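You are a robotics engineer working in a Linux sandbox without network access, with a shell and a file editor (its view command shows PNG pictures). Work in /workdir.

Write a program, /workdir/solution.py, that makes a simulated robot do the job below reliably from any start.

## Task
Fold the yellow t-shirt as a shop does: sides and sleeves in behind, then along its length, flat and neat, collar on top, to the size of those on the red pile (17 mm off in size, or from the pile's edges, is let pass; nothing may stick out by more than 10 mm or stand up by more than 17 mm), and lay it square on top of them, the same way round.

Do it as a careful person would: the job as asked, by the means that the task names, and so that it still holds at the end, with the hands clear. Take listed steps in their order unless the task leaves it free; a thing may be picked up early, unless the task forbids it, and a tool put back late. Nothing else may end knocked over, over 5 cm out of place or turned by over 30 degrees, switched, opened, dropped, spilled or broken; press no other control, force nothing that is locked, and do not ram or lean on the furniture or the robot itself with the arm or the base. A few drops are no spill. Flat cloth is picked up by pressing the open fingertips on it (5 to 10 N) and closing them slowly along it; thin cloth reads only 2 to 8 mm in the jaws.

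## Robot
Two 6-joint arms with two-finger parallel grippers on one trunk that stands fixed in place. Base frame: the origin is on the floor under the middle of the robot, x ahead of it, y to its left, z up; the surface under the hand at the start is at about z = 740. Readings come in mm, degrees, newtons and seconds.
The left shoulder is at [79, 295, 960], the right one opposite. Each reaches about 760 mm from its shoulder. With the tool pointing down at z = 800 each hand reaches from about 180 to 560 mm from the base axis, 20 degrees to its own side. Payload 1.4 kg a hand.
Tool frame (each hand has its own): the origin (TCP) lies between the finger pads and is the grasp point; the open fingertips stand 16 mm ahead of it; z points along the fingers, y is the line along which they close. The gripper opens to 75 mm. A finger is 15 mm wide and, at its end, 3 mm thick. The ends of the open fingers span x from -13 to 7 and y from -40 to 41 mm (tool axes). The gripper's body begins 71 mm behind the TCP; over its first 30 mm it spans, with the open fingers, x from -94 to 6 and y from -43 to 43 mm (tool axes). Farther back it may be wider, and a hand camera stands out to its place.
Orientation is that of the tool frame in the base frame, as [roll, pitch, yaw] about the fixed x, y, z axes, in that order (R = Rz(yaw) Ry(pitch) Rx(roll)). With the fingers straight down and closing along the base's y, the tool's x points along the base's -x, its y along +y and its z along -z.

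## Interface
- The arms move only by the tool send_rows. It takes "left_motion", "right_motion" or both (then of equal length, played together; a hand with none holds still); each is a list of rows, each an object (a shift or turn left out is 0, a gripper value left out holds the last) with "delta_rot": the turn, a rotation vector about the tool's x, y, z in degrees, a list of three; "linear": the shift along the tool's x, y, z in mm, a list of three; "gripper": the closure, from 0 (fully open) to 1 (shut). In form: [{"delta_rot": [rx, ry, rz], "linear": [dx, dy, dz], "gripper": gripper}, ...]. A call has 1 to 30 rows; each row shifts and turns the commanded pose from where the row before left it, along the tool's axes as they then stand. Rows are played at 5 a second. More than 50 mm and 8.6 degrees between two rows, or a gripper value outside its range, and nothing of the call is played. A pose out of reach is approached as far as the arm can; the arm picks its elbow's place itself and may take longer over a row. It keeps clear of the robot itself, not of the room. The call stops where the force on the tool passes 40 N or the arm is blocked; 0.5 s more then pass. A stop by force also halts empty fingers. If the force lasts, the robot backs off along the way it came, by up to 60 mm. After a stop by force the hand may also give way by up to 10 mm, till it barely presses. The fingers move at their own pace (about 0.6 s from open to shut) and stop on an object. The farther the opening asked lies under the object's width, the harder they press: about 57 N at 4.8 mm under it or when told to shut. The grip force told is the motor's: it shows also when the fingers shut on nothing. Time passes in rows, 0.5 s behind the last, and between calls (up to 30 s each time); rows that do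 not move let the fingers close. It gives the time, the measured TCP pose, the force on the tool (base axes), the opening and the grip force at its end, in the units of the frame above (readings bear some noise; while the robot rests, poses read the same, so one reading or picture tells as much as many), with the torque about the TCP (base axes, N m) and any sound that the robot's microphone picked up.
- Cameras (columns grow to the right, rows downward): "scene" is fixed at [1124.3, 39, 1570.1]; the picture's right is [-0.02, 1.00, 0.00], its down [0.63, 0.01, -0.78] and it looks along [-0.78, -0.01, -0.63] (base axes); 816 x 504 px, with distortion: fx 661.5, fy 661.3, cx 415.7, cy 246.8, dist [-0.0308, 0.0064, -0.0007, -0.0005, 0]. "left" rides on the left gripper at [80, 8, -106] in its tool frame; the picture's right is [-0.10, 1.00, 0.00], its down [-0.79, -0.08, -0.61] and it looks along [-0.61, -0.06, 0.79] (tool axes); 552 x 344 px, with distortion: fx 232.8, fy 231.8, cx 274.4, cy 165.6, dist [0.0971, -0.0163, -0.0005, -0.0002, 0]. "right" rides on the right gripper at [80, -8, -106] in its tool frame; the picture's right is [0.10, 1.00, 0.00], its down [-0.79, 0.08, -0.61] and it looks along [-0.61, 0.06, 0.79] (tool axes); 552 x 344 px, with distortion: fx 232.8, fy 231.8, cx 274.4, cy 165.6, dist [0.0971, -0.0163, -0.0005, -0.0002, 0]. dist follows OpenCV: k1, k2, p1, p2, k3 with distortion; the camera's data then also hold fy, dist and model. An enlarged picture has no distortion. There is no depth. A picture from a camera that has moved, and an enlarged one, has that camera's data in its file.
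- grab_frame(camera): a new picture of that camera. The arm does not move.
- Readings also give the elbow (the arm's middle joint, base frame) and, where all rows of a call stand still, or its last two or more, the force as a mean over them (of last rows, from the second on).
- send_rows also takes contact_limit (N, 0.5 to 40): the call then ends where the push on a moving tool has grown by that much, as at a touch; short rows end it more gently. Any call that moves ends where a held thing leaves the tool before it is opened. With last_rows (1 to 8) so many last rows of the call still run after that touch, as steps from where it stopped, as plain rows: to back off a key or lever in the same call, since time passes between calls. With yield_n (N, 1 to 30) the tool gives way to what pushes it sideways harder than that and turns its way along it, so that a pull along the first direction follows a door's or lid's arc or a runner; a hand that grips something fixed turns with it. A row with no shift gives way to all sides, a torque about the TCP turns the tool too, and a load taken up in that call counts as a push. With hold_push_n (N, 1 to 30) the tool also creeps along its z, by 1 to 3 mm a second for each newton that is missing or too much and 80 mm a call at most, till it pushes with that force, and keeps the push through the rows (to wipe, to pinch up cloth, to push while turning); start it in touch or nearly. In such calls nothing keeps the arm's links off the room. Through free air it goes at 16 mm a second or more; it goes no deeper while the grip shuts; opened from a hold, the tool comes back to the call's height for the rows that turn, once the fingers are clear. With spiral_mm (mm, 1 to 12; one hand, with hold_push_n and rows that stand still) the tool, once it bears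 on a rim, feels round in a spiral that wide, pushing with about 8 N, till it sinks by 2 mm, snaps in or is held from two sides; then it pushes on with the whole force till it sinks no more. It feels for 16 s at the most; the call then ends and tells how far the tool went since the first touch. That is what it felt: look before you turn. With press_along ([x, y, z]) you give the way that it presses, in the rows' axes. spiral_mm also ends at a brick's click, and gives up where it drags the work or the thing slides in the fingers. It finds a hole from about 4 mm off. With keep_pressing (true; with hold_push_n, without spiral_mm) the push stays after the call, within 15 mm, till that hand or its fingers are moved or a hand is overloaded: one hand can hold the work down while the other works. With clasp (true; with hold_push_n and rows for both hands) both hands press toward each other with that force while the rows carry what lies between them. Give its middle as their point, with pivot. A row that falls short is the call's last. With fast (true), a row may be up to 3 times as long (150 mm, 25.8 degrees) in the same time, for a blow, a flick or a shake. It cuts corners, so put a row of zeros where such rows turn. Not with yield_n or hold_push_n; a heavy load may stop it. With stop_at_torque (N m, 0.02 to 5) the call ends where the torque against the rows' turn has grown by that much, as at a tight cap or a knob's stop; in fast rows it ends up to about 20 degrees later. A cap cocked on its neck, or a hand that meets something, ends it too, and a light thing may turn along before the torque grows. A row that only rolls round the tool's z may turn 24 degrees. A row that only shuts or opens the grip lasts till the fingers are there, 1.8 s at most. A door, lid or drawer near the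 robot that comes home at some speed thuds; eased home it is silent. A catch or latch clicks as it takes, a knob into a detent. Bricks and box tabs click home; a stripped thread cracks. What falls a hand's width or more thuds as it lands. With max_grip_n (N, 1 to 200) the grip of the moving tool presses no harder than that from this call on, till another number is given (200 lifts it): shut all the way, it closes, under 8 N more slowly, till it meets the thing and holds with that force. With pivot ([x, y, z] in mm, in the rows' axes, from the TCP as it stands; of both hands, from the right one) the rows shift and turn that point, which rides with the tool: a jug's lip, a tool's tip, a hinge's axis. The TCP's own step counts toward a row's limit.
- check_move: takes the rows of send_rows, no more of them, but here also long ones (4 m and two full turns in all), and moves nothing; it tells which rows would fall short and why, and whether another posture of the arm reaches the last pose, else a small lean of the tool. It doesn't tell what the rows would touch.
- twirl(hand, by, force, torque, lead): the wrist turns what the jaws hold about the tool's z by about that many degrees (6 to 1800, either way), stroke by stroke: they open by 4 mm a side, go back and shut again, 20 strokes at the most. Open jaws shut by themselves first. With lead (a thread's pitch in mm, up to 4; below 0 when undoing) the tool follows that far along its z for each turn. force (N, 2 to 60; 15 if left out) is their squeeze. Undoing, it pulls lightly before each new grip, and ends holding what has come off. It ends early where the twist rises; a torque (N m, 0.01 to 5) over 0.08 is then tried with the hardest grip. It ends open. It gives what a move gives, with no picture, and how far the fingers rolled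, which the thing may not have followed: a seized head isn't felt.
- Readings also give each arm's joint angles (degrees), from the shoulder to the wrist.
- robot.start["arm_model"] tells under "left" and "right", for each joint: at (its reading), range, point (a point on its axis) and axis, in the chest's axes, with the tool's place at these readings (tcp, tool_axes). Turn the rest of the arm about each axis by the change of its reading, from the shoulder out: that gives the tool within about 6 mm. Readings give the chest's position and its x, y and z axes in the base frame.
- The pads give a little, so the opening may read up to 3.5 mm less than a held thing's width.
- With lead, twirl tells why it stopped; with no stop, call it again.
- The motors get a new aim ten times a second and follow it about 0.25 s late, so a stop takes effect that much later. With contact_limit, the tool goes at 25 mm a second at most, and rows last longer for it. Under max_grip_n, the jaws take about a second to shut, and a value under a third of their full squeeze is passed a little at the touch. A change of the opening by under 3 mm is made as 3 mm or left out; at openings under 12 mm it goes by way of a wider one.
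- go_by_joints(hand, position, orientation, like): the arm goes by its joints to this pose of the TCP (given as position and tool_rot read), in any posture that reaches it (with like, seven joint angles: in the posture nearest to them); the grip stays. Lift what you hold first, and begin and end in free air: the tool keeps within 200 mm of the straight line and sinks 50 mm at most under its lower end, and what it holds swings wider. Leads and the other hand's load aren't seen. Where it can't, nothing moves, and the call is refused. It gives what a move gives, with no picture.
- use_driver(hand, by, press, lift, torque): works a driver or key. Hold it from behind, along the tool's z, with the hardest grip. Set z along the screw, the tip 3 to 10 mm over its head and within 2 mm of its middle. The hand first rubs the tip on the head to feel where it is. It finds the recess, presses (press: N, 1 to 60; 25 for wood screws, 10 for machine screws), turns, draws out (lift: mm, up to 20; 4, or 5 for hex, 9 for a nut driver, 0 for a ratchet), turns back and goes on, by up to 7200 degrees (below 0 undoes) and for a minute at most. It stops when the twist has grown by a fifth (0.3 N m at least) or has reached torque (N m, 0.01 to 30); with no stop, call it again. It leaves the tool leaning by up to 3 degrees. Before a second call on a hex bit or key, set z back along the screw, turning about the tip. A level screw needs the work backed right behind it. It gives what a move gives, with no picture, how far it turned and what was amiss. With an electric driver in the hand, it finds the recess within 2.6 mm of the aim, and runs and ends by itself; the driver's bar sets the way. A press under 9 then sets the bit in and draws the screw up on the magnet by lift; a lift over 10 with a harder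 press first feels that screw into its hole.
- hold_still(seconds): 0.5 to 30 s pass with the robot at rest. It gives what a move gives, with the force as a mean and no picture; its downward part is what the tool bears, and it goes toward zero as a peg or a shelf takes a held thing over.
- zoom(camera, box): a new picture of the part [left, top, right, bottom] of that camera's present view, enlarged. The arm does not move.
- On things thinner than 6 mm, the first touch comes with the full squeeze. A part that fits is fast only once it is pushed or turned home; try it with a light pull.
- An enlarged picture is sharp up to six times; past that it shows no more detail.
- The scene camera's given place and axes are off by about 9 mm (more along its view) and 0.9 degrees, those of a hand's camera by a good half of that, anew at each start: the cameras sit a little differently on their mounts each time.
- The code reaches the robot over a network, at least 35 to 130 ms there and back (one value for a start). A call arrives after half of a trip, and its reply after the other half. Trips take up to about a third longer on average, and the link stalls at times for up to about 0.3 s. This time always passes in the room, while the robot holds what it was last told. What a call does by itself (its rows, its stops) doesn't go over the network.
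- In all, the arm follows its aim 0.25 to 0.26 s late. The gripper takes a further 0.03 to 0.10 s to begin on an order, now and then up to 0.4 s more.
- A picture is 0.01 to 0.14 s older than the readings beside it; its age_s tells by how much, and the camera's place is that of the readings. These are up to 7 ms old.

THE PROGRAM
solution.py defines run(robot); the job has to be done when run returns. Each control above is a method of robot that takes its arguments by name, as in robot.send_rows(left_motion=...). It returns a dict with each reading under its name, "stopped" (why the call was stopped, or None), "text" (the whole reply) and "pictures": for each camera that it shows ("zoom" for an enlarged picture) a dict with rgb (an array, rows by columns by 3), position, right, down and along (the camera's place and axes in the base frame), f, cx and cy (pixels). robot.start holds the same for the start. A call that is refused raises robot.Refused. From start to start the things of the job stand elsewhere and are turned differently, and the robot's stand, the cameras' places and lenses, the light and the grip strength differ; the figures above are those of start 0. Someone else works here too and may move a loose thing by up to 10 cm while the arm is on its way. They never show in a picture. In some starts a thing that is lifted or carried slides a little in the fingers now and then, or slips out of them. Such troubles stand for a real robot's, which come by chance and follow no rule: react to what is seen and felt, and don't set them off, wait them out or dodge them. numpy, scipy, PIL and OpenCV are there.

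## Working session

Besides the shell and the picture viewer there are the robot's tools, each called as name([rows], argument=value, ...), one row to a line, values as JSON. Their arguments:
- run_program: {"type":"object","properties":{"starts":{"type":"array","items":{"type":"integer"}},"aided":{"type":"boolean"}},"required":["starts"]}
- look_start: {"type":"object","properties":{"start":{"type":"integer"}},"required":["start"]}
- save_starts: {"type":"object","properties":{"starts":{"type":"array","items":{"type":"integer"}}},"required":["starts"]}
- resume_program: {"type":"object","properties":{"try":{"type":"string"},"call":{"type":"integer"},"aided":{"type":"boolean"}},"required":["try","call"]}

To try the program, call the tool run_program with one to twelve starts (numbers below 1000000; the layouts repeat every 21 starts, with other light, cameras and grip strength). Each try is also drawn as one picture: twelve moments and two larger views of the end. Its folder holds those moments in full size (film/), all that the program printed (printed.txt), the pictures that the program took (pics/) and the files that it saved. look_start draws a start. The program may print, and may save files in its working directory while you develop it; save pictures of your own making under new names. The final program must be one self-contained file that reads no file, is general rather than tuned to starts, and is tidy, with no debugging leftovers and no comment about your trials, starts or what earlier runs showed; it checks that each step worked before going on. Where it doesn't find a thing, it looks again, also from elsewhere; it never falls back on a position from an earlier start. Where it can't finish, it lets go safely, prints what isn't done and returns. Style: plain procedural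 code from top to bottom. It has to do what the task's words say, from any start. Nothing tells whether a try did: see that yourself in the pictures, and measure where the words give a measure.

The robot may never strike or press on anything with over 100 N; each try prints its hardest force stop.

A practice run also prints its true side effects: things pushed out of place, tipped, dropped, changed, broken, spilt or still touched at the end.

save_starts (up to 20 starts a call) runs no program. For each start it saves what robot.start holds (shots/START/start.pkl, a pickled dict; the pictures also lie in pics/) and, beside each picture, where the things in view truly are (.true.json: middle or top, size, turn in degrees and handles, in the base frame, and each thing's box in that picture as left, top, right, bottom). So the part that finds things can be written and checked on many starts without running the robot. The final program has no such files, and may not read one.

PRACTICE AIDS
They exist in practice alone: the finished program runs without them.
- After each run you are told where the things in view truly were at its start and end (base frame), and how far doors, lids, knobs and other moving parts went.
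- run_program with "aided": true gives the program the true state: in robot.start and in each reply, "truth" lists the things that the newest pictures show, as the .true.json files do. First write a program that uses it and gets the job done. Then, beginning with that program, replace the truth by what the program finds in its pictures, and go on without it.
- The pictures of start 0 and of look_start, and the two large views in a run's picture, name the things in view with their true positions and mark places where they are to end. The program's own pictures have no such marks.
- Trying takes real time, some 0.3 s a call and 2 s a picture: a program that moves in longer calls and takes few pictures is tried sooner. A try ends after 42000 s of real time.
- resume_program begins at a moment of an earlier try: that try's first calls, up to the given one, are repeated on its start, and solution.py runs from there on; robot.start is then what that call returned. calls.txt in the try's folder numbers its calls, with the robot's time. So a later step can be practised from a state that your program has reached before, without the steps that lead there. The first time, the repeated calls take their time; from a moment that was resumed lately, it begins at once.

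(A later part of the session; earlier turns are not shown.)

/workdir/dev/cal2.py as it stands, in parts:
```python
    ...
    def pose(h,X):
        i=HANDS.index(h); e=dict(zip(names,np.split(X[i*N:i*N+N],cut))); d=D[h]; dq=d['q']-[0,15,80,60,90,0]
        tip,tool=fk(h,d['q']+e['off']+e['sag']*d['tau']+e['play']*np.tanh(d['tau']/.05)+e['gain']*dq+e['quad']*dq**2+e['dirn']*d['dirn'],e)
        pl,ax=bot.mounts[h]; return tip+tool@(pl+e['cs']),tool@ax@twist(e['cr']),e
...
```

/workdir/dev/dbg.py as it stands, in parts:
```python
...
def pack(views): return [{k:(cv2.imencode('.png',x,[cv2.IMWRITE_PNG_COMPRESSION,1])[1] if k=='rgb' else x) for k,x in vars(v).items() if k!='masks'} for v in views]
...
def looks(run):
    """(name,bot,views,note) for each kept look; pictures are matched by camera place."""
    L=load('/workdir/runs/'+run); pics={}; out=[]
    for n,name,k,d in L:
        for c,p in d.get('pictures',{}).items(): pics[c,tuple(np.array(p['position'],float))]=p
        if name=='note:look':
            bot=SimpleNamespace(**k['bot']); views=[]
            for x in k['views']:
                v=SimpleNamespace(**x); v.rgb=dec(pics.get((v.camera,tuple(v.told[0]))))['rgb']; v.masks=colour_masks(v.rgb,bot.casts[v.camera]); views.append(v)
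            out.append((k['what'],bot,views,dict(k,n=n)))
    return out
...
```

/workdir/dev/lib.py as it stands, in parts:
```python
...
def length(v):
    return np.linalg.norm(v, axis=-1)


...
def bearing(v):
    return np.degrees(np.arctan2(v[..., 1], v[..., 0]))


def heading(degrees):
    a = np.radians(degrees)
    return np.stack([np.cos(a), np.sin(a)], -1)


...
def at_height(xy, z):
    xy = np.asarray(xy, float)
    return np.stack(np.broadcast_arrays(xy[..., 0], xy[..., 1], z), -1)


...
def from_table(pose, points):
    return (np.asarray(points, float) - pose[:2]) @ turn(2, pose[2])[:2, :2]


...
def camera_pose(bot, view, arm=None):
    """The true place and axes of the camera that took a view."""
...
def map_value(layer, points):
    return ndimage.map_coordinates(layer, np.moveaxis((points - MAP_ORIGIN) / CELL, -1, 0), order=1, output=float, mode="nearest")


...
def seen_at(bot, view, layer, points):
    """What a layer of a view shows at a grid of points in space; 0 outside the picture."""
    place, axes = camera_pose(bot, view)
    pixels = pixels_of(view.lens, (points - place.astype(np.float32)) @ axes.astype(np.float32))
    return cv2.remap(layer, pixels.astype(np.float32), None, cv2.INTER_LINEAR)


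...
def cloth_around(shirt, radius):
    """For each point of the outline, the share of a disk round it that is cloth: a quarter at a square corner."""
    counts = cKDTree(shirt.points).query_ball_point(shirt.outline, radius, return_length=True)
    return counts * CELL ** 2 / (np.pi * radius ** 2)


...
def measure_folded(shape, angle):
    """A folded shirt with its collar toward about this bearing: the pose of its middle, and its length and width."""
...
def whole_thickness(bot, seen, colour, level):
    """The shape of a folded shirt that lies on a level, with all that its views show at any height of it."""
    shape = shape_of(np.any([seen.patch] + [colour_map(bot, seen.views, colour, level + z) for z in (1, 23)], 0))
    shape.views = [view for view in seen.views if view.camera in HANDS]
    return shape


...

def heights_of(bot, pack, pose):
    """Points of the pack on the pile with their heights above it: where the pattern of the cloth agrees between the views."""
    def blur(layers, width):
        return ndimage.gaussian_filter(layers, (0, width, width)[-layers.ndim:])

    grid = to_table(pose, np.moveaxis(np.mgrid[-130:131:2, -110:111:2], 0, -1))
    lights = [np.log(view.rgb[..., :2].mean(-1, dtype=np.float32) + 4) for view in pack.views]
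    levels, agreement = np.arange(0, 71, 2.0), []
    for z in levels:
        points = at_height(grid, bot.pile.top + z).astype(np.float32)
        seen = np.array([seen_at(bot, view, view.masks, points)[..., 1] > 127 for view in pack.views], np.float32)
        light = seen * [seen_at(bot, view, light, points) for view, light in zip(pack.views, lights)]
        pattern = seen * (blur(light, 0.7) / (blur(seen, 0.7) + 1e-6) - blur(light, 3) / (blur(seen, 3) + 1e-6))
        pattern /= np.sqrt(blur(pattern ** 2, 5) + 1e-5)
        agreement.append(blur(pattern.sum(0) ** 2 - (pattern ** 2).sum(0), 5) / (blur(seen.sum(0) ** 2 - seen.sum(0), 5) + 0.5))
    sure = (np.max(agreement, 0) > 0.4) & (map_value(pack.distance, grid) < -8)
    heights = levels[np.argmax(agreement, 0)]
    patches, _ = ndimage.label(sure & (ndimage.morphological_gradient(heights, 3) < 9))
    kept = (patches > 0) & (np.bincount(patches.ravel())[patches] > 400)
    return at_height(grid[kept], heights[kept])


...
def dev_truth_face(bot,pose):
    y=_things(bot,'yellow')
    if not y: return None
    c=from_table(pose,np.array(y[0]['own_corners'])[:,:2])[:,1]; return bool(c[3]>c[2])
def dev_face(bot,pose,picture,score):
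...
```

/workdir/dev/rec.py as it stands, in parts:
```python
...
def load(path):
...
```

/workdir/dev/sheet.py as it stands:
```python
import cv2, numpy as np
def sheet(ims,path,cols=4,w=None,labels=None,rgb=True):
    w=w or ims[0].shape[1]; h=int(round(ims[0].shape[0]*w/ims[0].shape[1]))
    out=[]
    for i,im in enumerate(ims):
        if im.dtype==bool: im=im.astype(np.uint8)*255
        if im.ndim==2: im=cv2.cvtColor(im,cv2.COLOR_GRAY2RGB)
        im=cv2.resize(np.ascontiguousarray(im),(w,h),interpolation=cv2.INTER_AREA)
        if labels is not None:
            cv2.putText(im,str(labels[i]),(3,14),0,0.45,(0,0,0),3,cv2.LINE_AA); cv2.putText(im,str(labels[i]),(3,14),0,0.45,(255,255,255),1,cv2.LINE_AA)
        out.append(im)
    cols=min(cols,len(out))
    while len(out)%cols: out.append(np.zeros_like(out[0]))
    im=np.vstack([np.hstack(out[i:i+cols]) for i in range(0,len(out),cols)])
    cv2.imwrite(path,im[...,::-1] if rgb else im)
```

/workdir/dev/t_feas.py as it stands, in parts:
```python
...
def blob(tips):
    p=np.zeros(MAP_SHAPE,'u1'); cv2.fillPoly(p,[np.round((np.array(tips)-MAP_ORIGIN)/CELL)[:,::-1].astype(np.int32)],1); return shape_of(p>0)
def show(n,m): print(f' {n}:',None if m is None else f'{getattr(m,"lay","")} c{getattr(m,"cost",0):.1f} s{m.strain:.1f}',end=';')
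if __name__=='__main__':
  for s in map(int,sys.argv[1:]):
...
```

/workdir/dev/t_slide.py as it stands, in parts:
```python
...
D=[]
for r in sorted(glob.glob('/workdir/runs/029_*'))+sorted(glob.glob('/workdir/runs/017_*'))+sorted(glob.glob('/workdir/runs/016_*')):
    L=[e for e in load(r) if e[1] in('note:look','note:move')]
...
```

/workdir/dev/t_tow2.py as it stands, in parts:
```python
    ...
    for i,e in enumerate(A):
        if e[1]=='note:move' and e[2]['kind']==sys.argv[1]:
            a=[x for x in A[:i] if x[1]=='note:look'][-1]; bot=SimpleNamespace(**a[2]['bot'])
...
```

View /workdir/view/a.png

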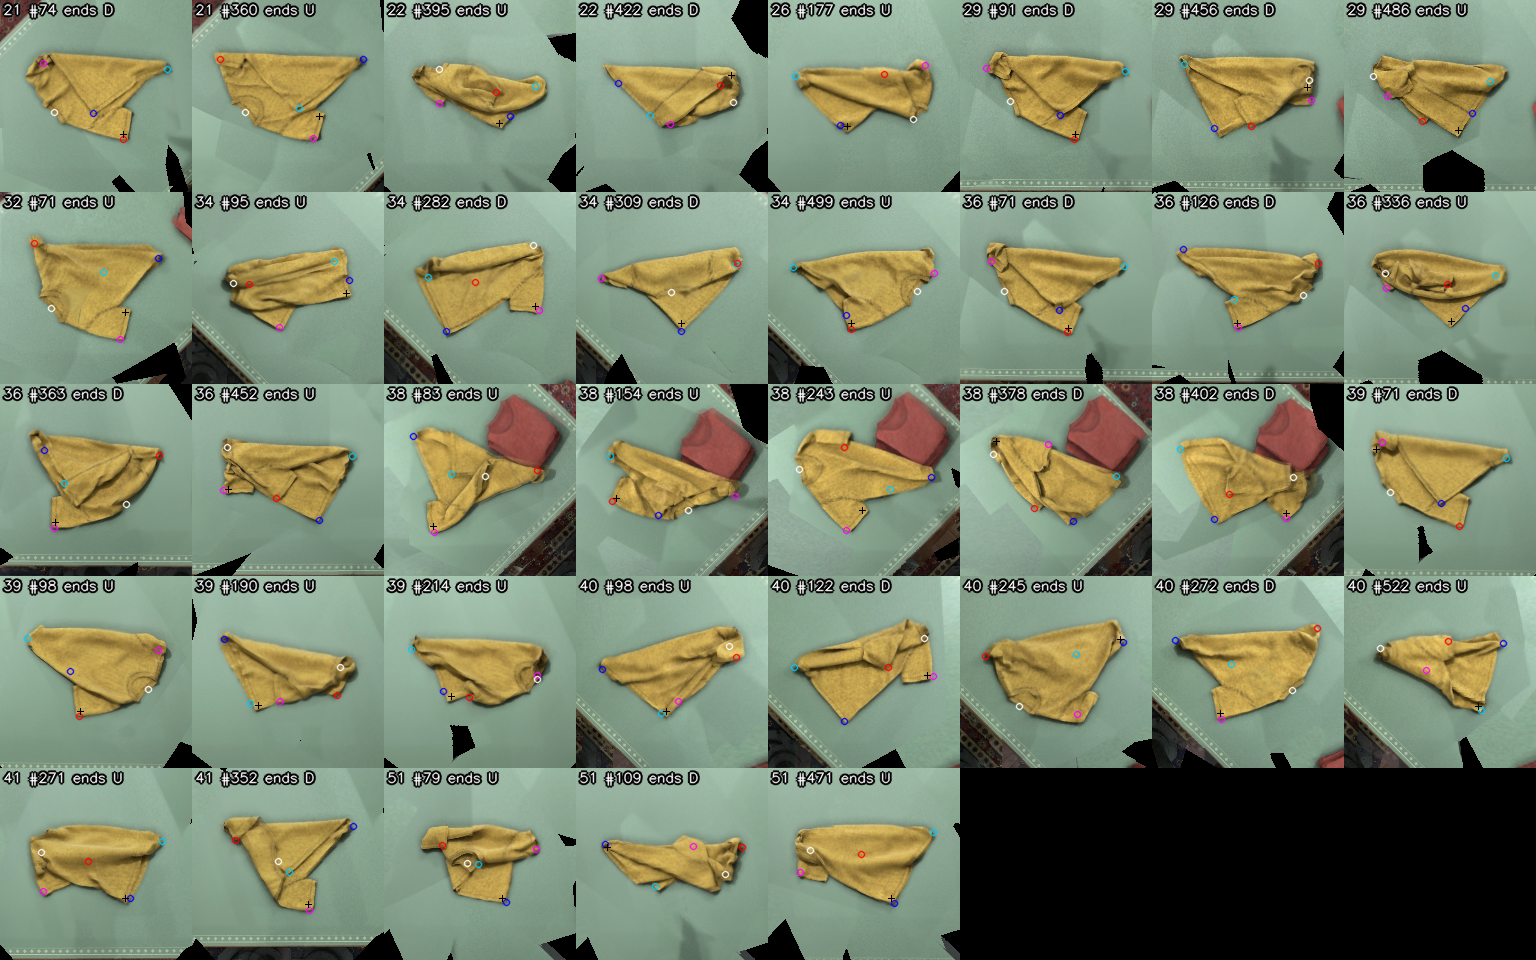

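```bash
cd /workdir/dev; cat > t_tip.py <<'E'
from dbg import *
import glob,os,re
from t_feas import blob
def data():
    D=[]
    for r in sorted(glob.glob('/workdir/runs/029_*')+glob.glob('/workdir/runs/017_*')):
        L=[e for e in load(r) if e[1] in('note:look','note:move')]
        for i,e in enumerate(L):
            if e[1]=='note:look' and e[2]['what']=='ends' and i+1<len(L):
                k=e[2]; y=[t for t in k['truth'] if 'yellow' in t['name']][0]; m=np.array(k['marks'])[[1,3],:2]
                c=k['outline'].mean(0); a=bearing(m[0]-m[1])+90
                if heading(a)@(m.mean(0)-c)<0: a+=180
                D.append(dict(name=os.path.basename(r).replace('_start',':')+f'#{e[0]}',outline=k['outline'],lay=np.r_[m.mean(0),a],own=np.array(y['own_corners'])[:,:2],next=L[i+1][2].get('kind'),bot=k['bot']))
    return D
if not os.path.exists('ends.pkl'): pickle.dump(data(),open('ends.pkl','wb'))
D=pickle.load(open('ends.pkl','rb'))
if __name__=='__main__':
  for d in D:
    if d['next']!='line': continue
    s=blob(d['outline']); o=s.outline; x,y=from_table(d['lay'],o).T
    sharp=cloth_around(s,40)
    tip=np.argmin(x+150*sharp); ends=[np.argmax(sg*y+0.3*x-100*sharp) for sg in(1,-1)]
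    name=lambda i:(lambda g:'CCHH'[g.argmin()] if g.min()<(75 if g.argmin()<2 else 45) else '-')(length(d['own']-o[i]))
    out=[]
    for a,b in((ends[0],tip),(tip,ends[1])):
        p=np.roll(o,-a,0)[:(b-a)%len(o)+1]; dev=from_table(np.r_[p[0],bearing(p[-1]-p[0])],p)[:,1]*-1
        out.append('len %3.0f mean %4.0f rms %3.0f'%(length(p[-1]-p[0]),dev.mean(),np.sqrt((dev**2).mean())))
    print(d['name'].ljust(11),name(ends[0]),name(tip),name(ends[1]),'depth %.0f sharp %.2f'%(-x[tip],sharp[tip]),'|',' | '.join(out))
E
./py t_tip.py | sort -k3,3 -k2,2
```

```text
017:9#68    H - C depth 162 sharp 0.37 | len 389 mean   -3 rms  21 | len 225 mean   12 rms  18
017:12#68   H - C depth 154 sharp 0.39 | len 231 mean   11 rms  12 | len 349 mean   63 rms  74
017:3#354   H - C depth 148 sharp 0.43 | len 220 mean    1 rms   7 | len 300 mean   34 rms  40
029:29#486  - - C depth 217 sharp 0.31 | len 373 mean   26 rms  29 | len 271 mean   -1 rms   4
029:36#336  - - C depth 187 sharp 0.32 | len 351 mean   17 rms  23 | len 254 mean   -1 rms   5
029:51#109  C - H depth 140 sharp 0.36 | len 415 mean   33 rms  41 | len 198 mean   18 rms  20
017:7#74    - C C depth 206 sharp 0.32 | len 393 mean   33 rms  38 | len 269 mean   10 rms  11
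029:51#79   - C H depth 201 sharp 0.31 | len 344 mean   22 rms  35 | len 219 mean  -19 rms  25
017:3#381   C C - depth 200 sharp 0.33 | len 263 mean    6 rms   6 | len 407 mean   65 rms  80
017:4#234   C C H depth 165 sharp 0.35 | len 261 mean   18 rms  25 | len 327 mean    1 rms   8
017:9#334   C C - depth 222 sharp 0.32 | len 293 mean   11 rms  13 | len 399 mean   41 rms  46
029:40#98   C C - depth 223 sharp 0.32 | len 285 mean    5 rms   7 | len 378 mean   25 rms  29
029:22#395  - C C depth 151 sharp 0.35 | len 350 mean   19 rms  23 | len 220 mean   14 rms  18
029:36#452  - C C depth 213 sharp 0.33 | len 420 mean   56 rms  67 | len 250 mean    3 rms   4
029:38#378  - C C depth 187 sharp 0.32 | len 388 mean   32 rms  37 | len 246 mean   19 rms  21
029:40#522  - C C depth 227 sharp 0.35 | len 401 mean    9 rms  12 | len 243 mean   -2 rms   5
029:41#271  - C C depth 208 sharp 0.32 | len 391 mean   55 rms  69 | len 248 mean    3 rms   5
029:51#471  - C C depth 231 sharp 0.35 | len 405 mean   58 rms  67 | len 273 mean    4 rms   6
029:26#177  C C H depth 177 sharp 0.35 | len 257 mean   13 rms  15 | len 359 mean   58 rms  73
029:29#456  C C - depth 240 sharp 0.31 | len 300 mean    7 rms   8 | len 406 mean   47 rms  54
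029:34#282  C C - depth 225 sharp 0.33 | len 240 mean    8 rms   9 | len 429 mean   63 rms  77
029:38#402  C C - depth 209 sharp 0.35 | len 299 mean   19 rms  21 | len 376 mean   39 rms  53
029:39#190  C C - depth 194 sharp 0.33 | len 280 mean   10 rms  12 | len 369 mean   29 rms  34
029:39#214  C C - depth 161 sharp 0.32 | len 241 mean    3 rms   9 | len 365 mean   48 rms  56
029:40#122  C C - depth 223 sharp 0.30 | len 252 mean   -0 rms   3 | len 422 mean   46 rms  59
017:15#125  H C C depth 190 sharp 0.34 | len 316 mean    3 rms   7 | len 292 mean   35 rms  46
017:15#155  H C H depth 139 sharp 0.31 | len 152 mean  -26 rms  33 | len 433 mean   27 rms  29
029:34#309  H C - depth 196 sharp 0.33 | len 320 mean  -16 rms  20 | len 329 mean   24 rms  27
017:4#71    - H C depth 224 sharp 0.32 | len 374 mean   39 rms  45 | len 307 mean  -11 rms  18
017:8#68    - H C depth 268 sharp 0.35 | len 414 mean   45 rms  51 | len 326 mean  -19 rms  27
017:1#68    H H C depth 235 sharp 0.37 | len 443 mean   44 rms  49 | len 263 mean  -25 rms  34
017:15#71   - H C depth 255 sharp 0.33 | len 395 mean   48 rms  53 | len 330 mean  -15 rms  24
029:21#74   - H C depth 237 sharp 0.34 | len 400 mean   39 rms  44 | len 278 mean  -27 rms  34
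029:34#95   - H C depth 198 sharp 0.35 | len 255 mean   21 rms  25 | len 338 mean   41 rms  56
029:36#71   - H C depth 240 sharp 0.34 | len 411 mean   48 rms  53 | len 296 mean  -20 rms  27
029:38#83   C H H depth 301 sharp 0.32 | len 336 mean  -11 rms  19 | len 455 mean   11 rms  14
029:39#98   C H H depth 230 sharp 0.32 | len 304 mean  -21 rms  27 | len 387 mean   57 rms  64
017:15#98   H H C depth 204 sharp 0.33 | len 426 mean   43 rms  48 | len 244 mean  -18 rms  26
029:29#91   H H C depth 247 sharp 0.32 | len 391 mean   31 rms  36 | len 281 mean  -26 rms  32
029:32#71   H H C depth 287 sharp 0.34 | len 464 mean   67 rms  76 | len 315 mean  -19 rms  26
029:39#71   H H C depth 232 sharp 0.32 | len 430 mean   61 rms  68 | len 302 mean  -21 rms  30
029:38#243  - H C depth 256 sharp 0.36 | len 352 mean   45 rms  49 | len 352 mean   -9 rms  24
029:41#352  - H C depth 272 sharp 0.35 | len 414 mean   31 rms  37 | len 322 mean  -24 rms  31
029:22#422  C H - depth 168 sharp 0.38 | len 277 mean    5 rms   5 | len 312 mean   52 rms  58
029:34#499  C H - depth 201 sharp 0.34 | len 281 mean  -12 rms  15 | len 385 mean   46 rms  50
029:36#126  C H H depth 226 sharp 0.33 | len 327 mean  -17 rms  26 | len 369 mean   45 rms  50
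029:36#363  C H H depth 287 sharp 0.34 | len 331 mean  -16 rms  23 | len 452 mean   53 rms  59
029:38#154  C H - depth 164 sharp 0.34 | len 198 mean  -10 rms  23 | len 428 mean   55 rms  60
029:40#272  C H H depth 261 sharp 0.33 | len 286 mean  -28 rms  35 | len 453 mean   61 rms  68
029:21#360  H H C depth 264 sharp 0.36 | len 452 mean   57 rms  64 | len 310 mean  -20 rms  27
029:40#245  H H C depth 279 sharp 0.40 | len 400 mean   51 rms  57 | len 358 mean   14 rms  20
```

```bash
cd /workdir/dev; cat > t_h2.py <<'E'
from dbg import *
import lib,inspect
src=inspect.getsource(lib.heights_of).replace("    return at_height(grid[kept], heights[kept])","    return heights,np.array(agreement),kept,grid")
exec(src.replace('def heights_of','def H'),lib.__dict__)
from t_feas import blob
ims=[];lab=[]
for spec in sys.argv[1:]:
    r,n=spec.split('#'); what,bot,views,k=[l for l in looks(r.replace(':','_start')) if l[3]['n']==int(n)][0]
    seen=blob(k['outline']); seen.views=views; pack=whole_thickness(bot,seen,1,bot.pile.top); pose,size=measure_folded(pack,bot.pile.pose[2])
    h,a,kept,grid=lib.H(bot,pack,pose); pickle.dump((h,a,kept,map_value(pack.distance,grid)),open(f'/tmp/h_{r[4:]}_{n}.pkl','wb'))
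    y=[t for t in k['truth'] if 'yellow' in t['name']][0]
    v=max(pack.views,key=lambda v:v.masks[...,1].sum()); im=seen_at(bot,v,v.rgb,at_height(grid,bot.pile.top+25).astype('f4'))
    col=cv2.applyColorMap((h*3.6).astype('u1'),cv2.COLORMAP_TURBO)[...,::-1]*np.where(kept,1,0.3)[...,None]
    ims+=[cv2.resize(np.hstack([im,col.astype('u1'),np.repeat((np.clip(a.max(0),0,1)*255).astype('u1')[...,None],3,2)])[::-1],None,fx=1.5,fy=1.5,interpolation=0)]; lab+=[f"{spec} true {y['top_z']-782} max {h[kept].max()} views {len(pack.views)}"]
    hi=kept&(h>y['top_z']-782+3); print(lab[-1],'spurious',hi.sum(),np.percentile(a.max(0)[hi],[10,50,90]).round(2).tolist() if hi.any() else '','all',np.percentile(a.max(0)[kept&~hi],[2,10,50]).round(2).tolist(),[np.round(camera_pose(bot,v)[0]).tolist() for v in pack.views])
sheet(ims,'/workdir/view/a.png',3,labels=lab)
E
grep -h "LOOK.*after \(pats\|nudge\)" ../runs/029_start32/printed.txt ../runs/029_start39/printed.txt | cut -c1-30 | tr '\n' ' '; ./py t_h2.py 029:32#264 029:32#278 029:39#447 029:39#457 029:22#321 029:21#262 2>&1 | cut -c1-250
```

```text
LOOK #252 after nudge t=107min LOOK #264 after nudge t=112min LOOK #271 after pats t=113min  LOOK #278 after pats t=113min  LOOK #288 after pats t=113min  LOOK #504 after nudge t=185min LOOK #514 after pats t=186min  LOOK #399 after nudge t=169min LOOK #411 after nudge t=174min LOOK #423 after nudge t=178min LOOK #439 after pats t=184min  LOOK #455 after pats t=190min  LOOK #467 after pats t=190min  029:32#264 true 44.0 max 70.0 views 4 spurious 411 [0.46, 0.67, 1.07] all [0.42, 0.46, 0.61] [[410.0, 244.0, 1322.0], [423.0, -236.0, 1317.0], [410.0, 244.0, 1322.0], [617.0, -188.0, 1099.0]]
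029:32#278 true 44.0 max 70.0 views 4 spurious 685 [0.5, 0.73, 1.01] all [0.41, 0.46, 0.63] [[410.0, 244.0, 1322.0], [423.0, -239.0, 1320.0], [410.0, 244.0, 1322.0], [572.0, -203.0, 1186.0]]
Traceback (most recent call last):
  File "/workdir/dev/t_h2.py", line 8, in <module>
    r,n=spec.split('#'); what,bot,views,k=[l for l in looks(r.replace(':','_start')) if l[3]['n']==int(n)][0]
                                          ~~~~~~~~~~~~~~~~~~~~~~~~~~~~~~~~~~~~~~~~~~~~~~~~~~~~~~~~~~~~~~~~^^^
IndexError: list index out of range
```

```bash
cd /workdir/dev; grep -h "^PAT\|^PILE" ../runs/029_start32/printed.txt | cut -c1-70 | head -8; grep -h "^nudge" ../runs/029_start32/printed.txt;  ./py t_h2.py 029:39#439 029:39#455 029:22#321 029:21#262 2>&1 | cut -c1-250; sed -n '/^def find_patch/,/^def survey/p' parts/p2_sight.py | head -60; grep -n "^def " parts/p2_sight.py | tr '\n' ' '
```

```text
PILE [ 718.8 -104.2   48.3] [224.4 187.9] [([720.0, -101.0, 771.0], -4
PILE [ 718.5 -101.8   48.1] [224.6 190.2] [([720.0, -101.0, 771.0], -4
PAT [64.2 67.2] strain 113.3
PAT [71.  15.5] strain 113.8
PAT [ 45.2 -60. ] strain 113.4
PAT [64.8 55.3] strain 113.2
PAT [79.8  6.1] strain 113.3
PAT [ 38.  -64.6] strain 113.4
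nudge [-12.2  86.9] [28. 10.] left 8.3 strain 0.3
nudge [ 37.5 -92.8] [-10. -12.] left 8.9 strain 113.4
nudge [ -7.2 -85.6] [-12.  -4.] left 12.4 strain 113.5
nudge [-58.   87.4] [ 8. 10.] left 13.5 strain 0.2
nudge [ 40.1 -93. ] [ -2. -12.] left 3.8 strain 113.4
nudge [-10.5 -87.4] [-6. -8.] left 8.7 strain 113.3
nudge [ 37.1 -93.7] [ -2. -12.] left 6.0 strain 113.4
nudge [ -9.1 -87. ] [-6. -8.] left 10.4 strain 113.3
nudge [ 38.6 -92.4] [ -2. -12.] left 5.1 strain 113.4
nudge [ -9.2 -87.2] [-6. -8.] left 9.8 strain 113.3
nudge [-54.2  96.3] [16. 14.] left 8.5 strain 0.2
nudge [ 36.8 -97.7] [ -4. -18.] left 12.5 strain 113.5
029:39#439 true 40.0 max 68.0 views 4 spurious 290 [0.47, 0.65, 0.79] all [0.41, 0.44, 0.6] [[492.0, 181.0, 1223.0], [450.0, -418.0, 1212.0], [494.0, 181.0, 1224.0], [343.0, -416.0, 1345.0]]
029:39#455 true 39.0 max 54.0 views 4 spurious 178 [0.43, 0.49, 0.6] all [0.41, 0.44, 0.57] [[496.0, 181.0, 1220.0], [448.0, -420.0, 1216.0], [497.0, 180.0, 1224.0], [339.0, -415.0, 1347.0]]
029:22#321 true 35.0 max 34.0 views 4 spurious 0  all [0.41, 0.44, 0.57] [[422.0, 362.0, 1308.0], [392.0, -254.0, 1289.0], [479.0, 192.0, 1236.0], [359.0, -411.0, 1357.0]]
029:21#262 true 37.0 max 36.0 views 4 spurious 0  all [0.41, 0.44, 0.59] [[427.0, 233.0, 1328.0], [501.0, -214.0, 1183.0], [431.0, 110.0, 1207.0], [539.0, -94.0, 1220.0]]
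def find_patch(bot, colour, z, near, name):
    """Look for a coloured thing round the points `near`, or all over the table; look again till it is seen whole."""
    everywhere = np.mgrid[100:800:35, -750:750:35].reshape(2, -1).T.astype(float)
    everywhere = everywhere[table_room(bot, everywhere) > 0]
    views, shape = [], None
    for _ in range(6):
        new = look_at(bot, everywhere if near is None else near, views)
        if not new:
            break
        views += new if views else [snap(bot, "scene")] + new
        patch = colour_map(bot, views, colour, z)
        shape = shape_of(patch) if patch.sum() * CELL ** 2 > 8000 else None
        near = None if shape is None else map_points(np.argwhere(np.abs(shape.distance - 10) < 15))
    if shape is None:
        raise GiveUp(f"the {name} was not found")
    shape.views = views
    return shape
18:def gripper_mask(hand, shut=False): 23:def tints(rgb): 28:def colour_cast(rgb): 37:def colour_masks(rgb, cast): 47:def rays(lens, pixels): 55:def pixels_of(lens, points): 65:def on_level(place, directions, z): 69:def told_pose(picture): 74:def table_rim(lens, table, hidden): 92:def fingertip_pixels(bot, hand): 105:def whole_view(bot, camera, picture): 120:def snap(bot, camera): 124:def camera_pose(bot, view, arm=None): 143:def rim_on_table(bot, view): 150:def rim_sides(bot, view): 154:def guess_table(bot): 168:def rim_misfit(place, axes, rim, sides, table, table_z): 175:def calibrate(bot, tolerances): 215:def set_errors(bot, errors): 220:def settle_view(bot, view): 231:def table_room(bot, points): 236:def wake(robot): 253:def survey(bot): 269:def map_points(cells): 273:def map_value(layer, points): 277:def lookouts(hand): 286:def sight_quality(bot, hand, postures, points): 300:def look_at(bot, points, views, hands=HANDS):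 333:def seen_at(bot, view, layer, points): 340:def colour_map(bot, views, colour, z): 359:def outline_of(patch): 367:def shape_of(patch): 374:def find_patch(bot, colour, z, near, name): 
```

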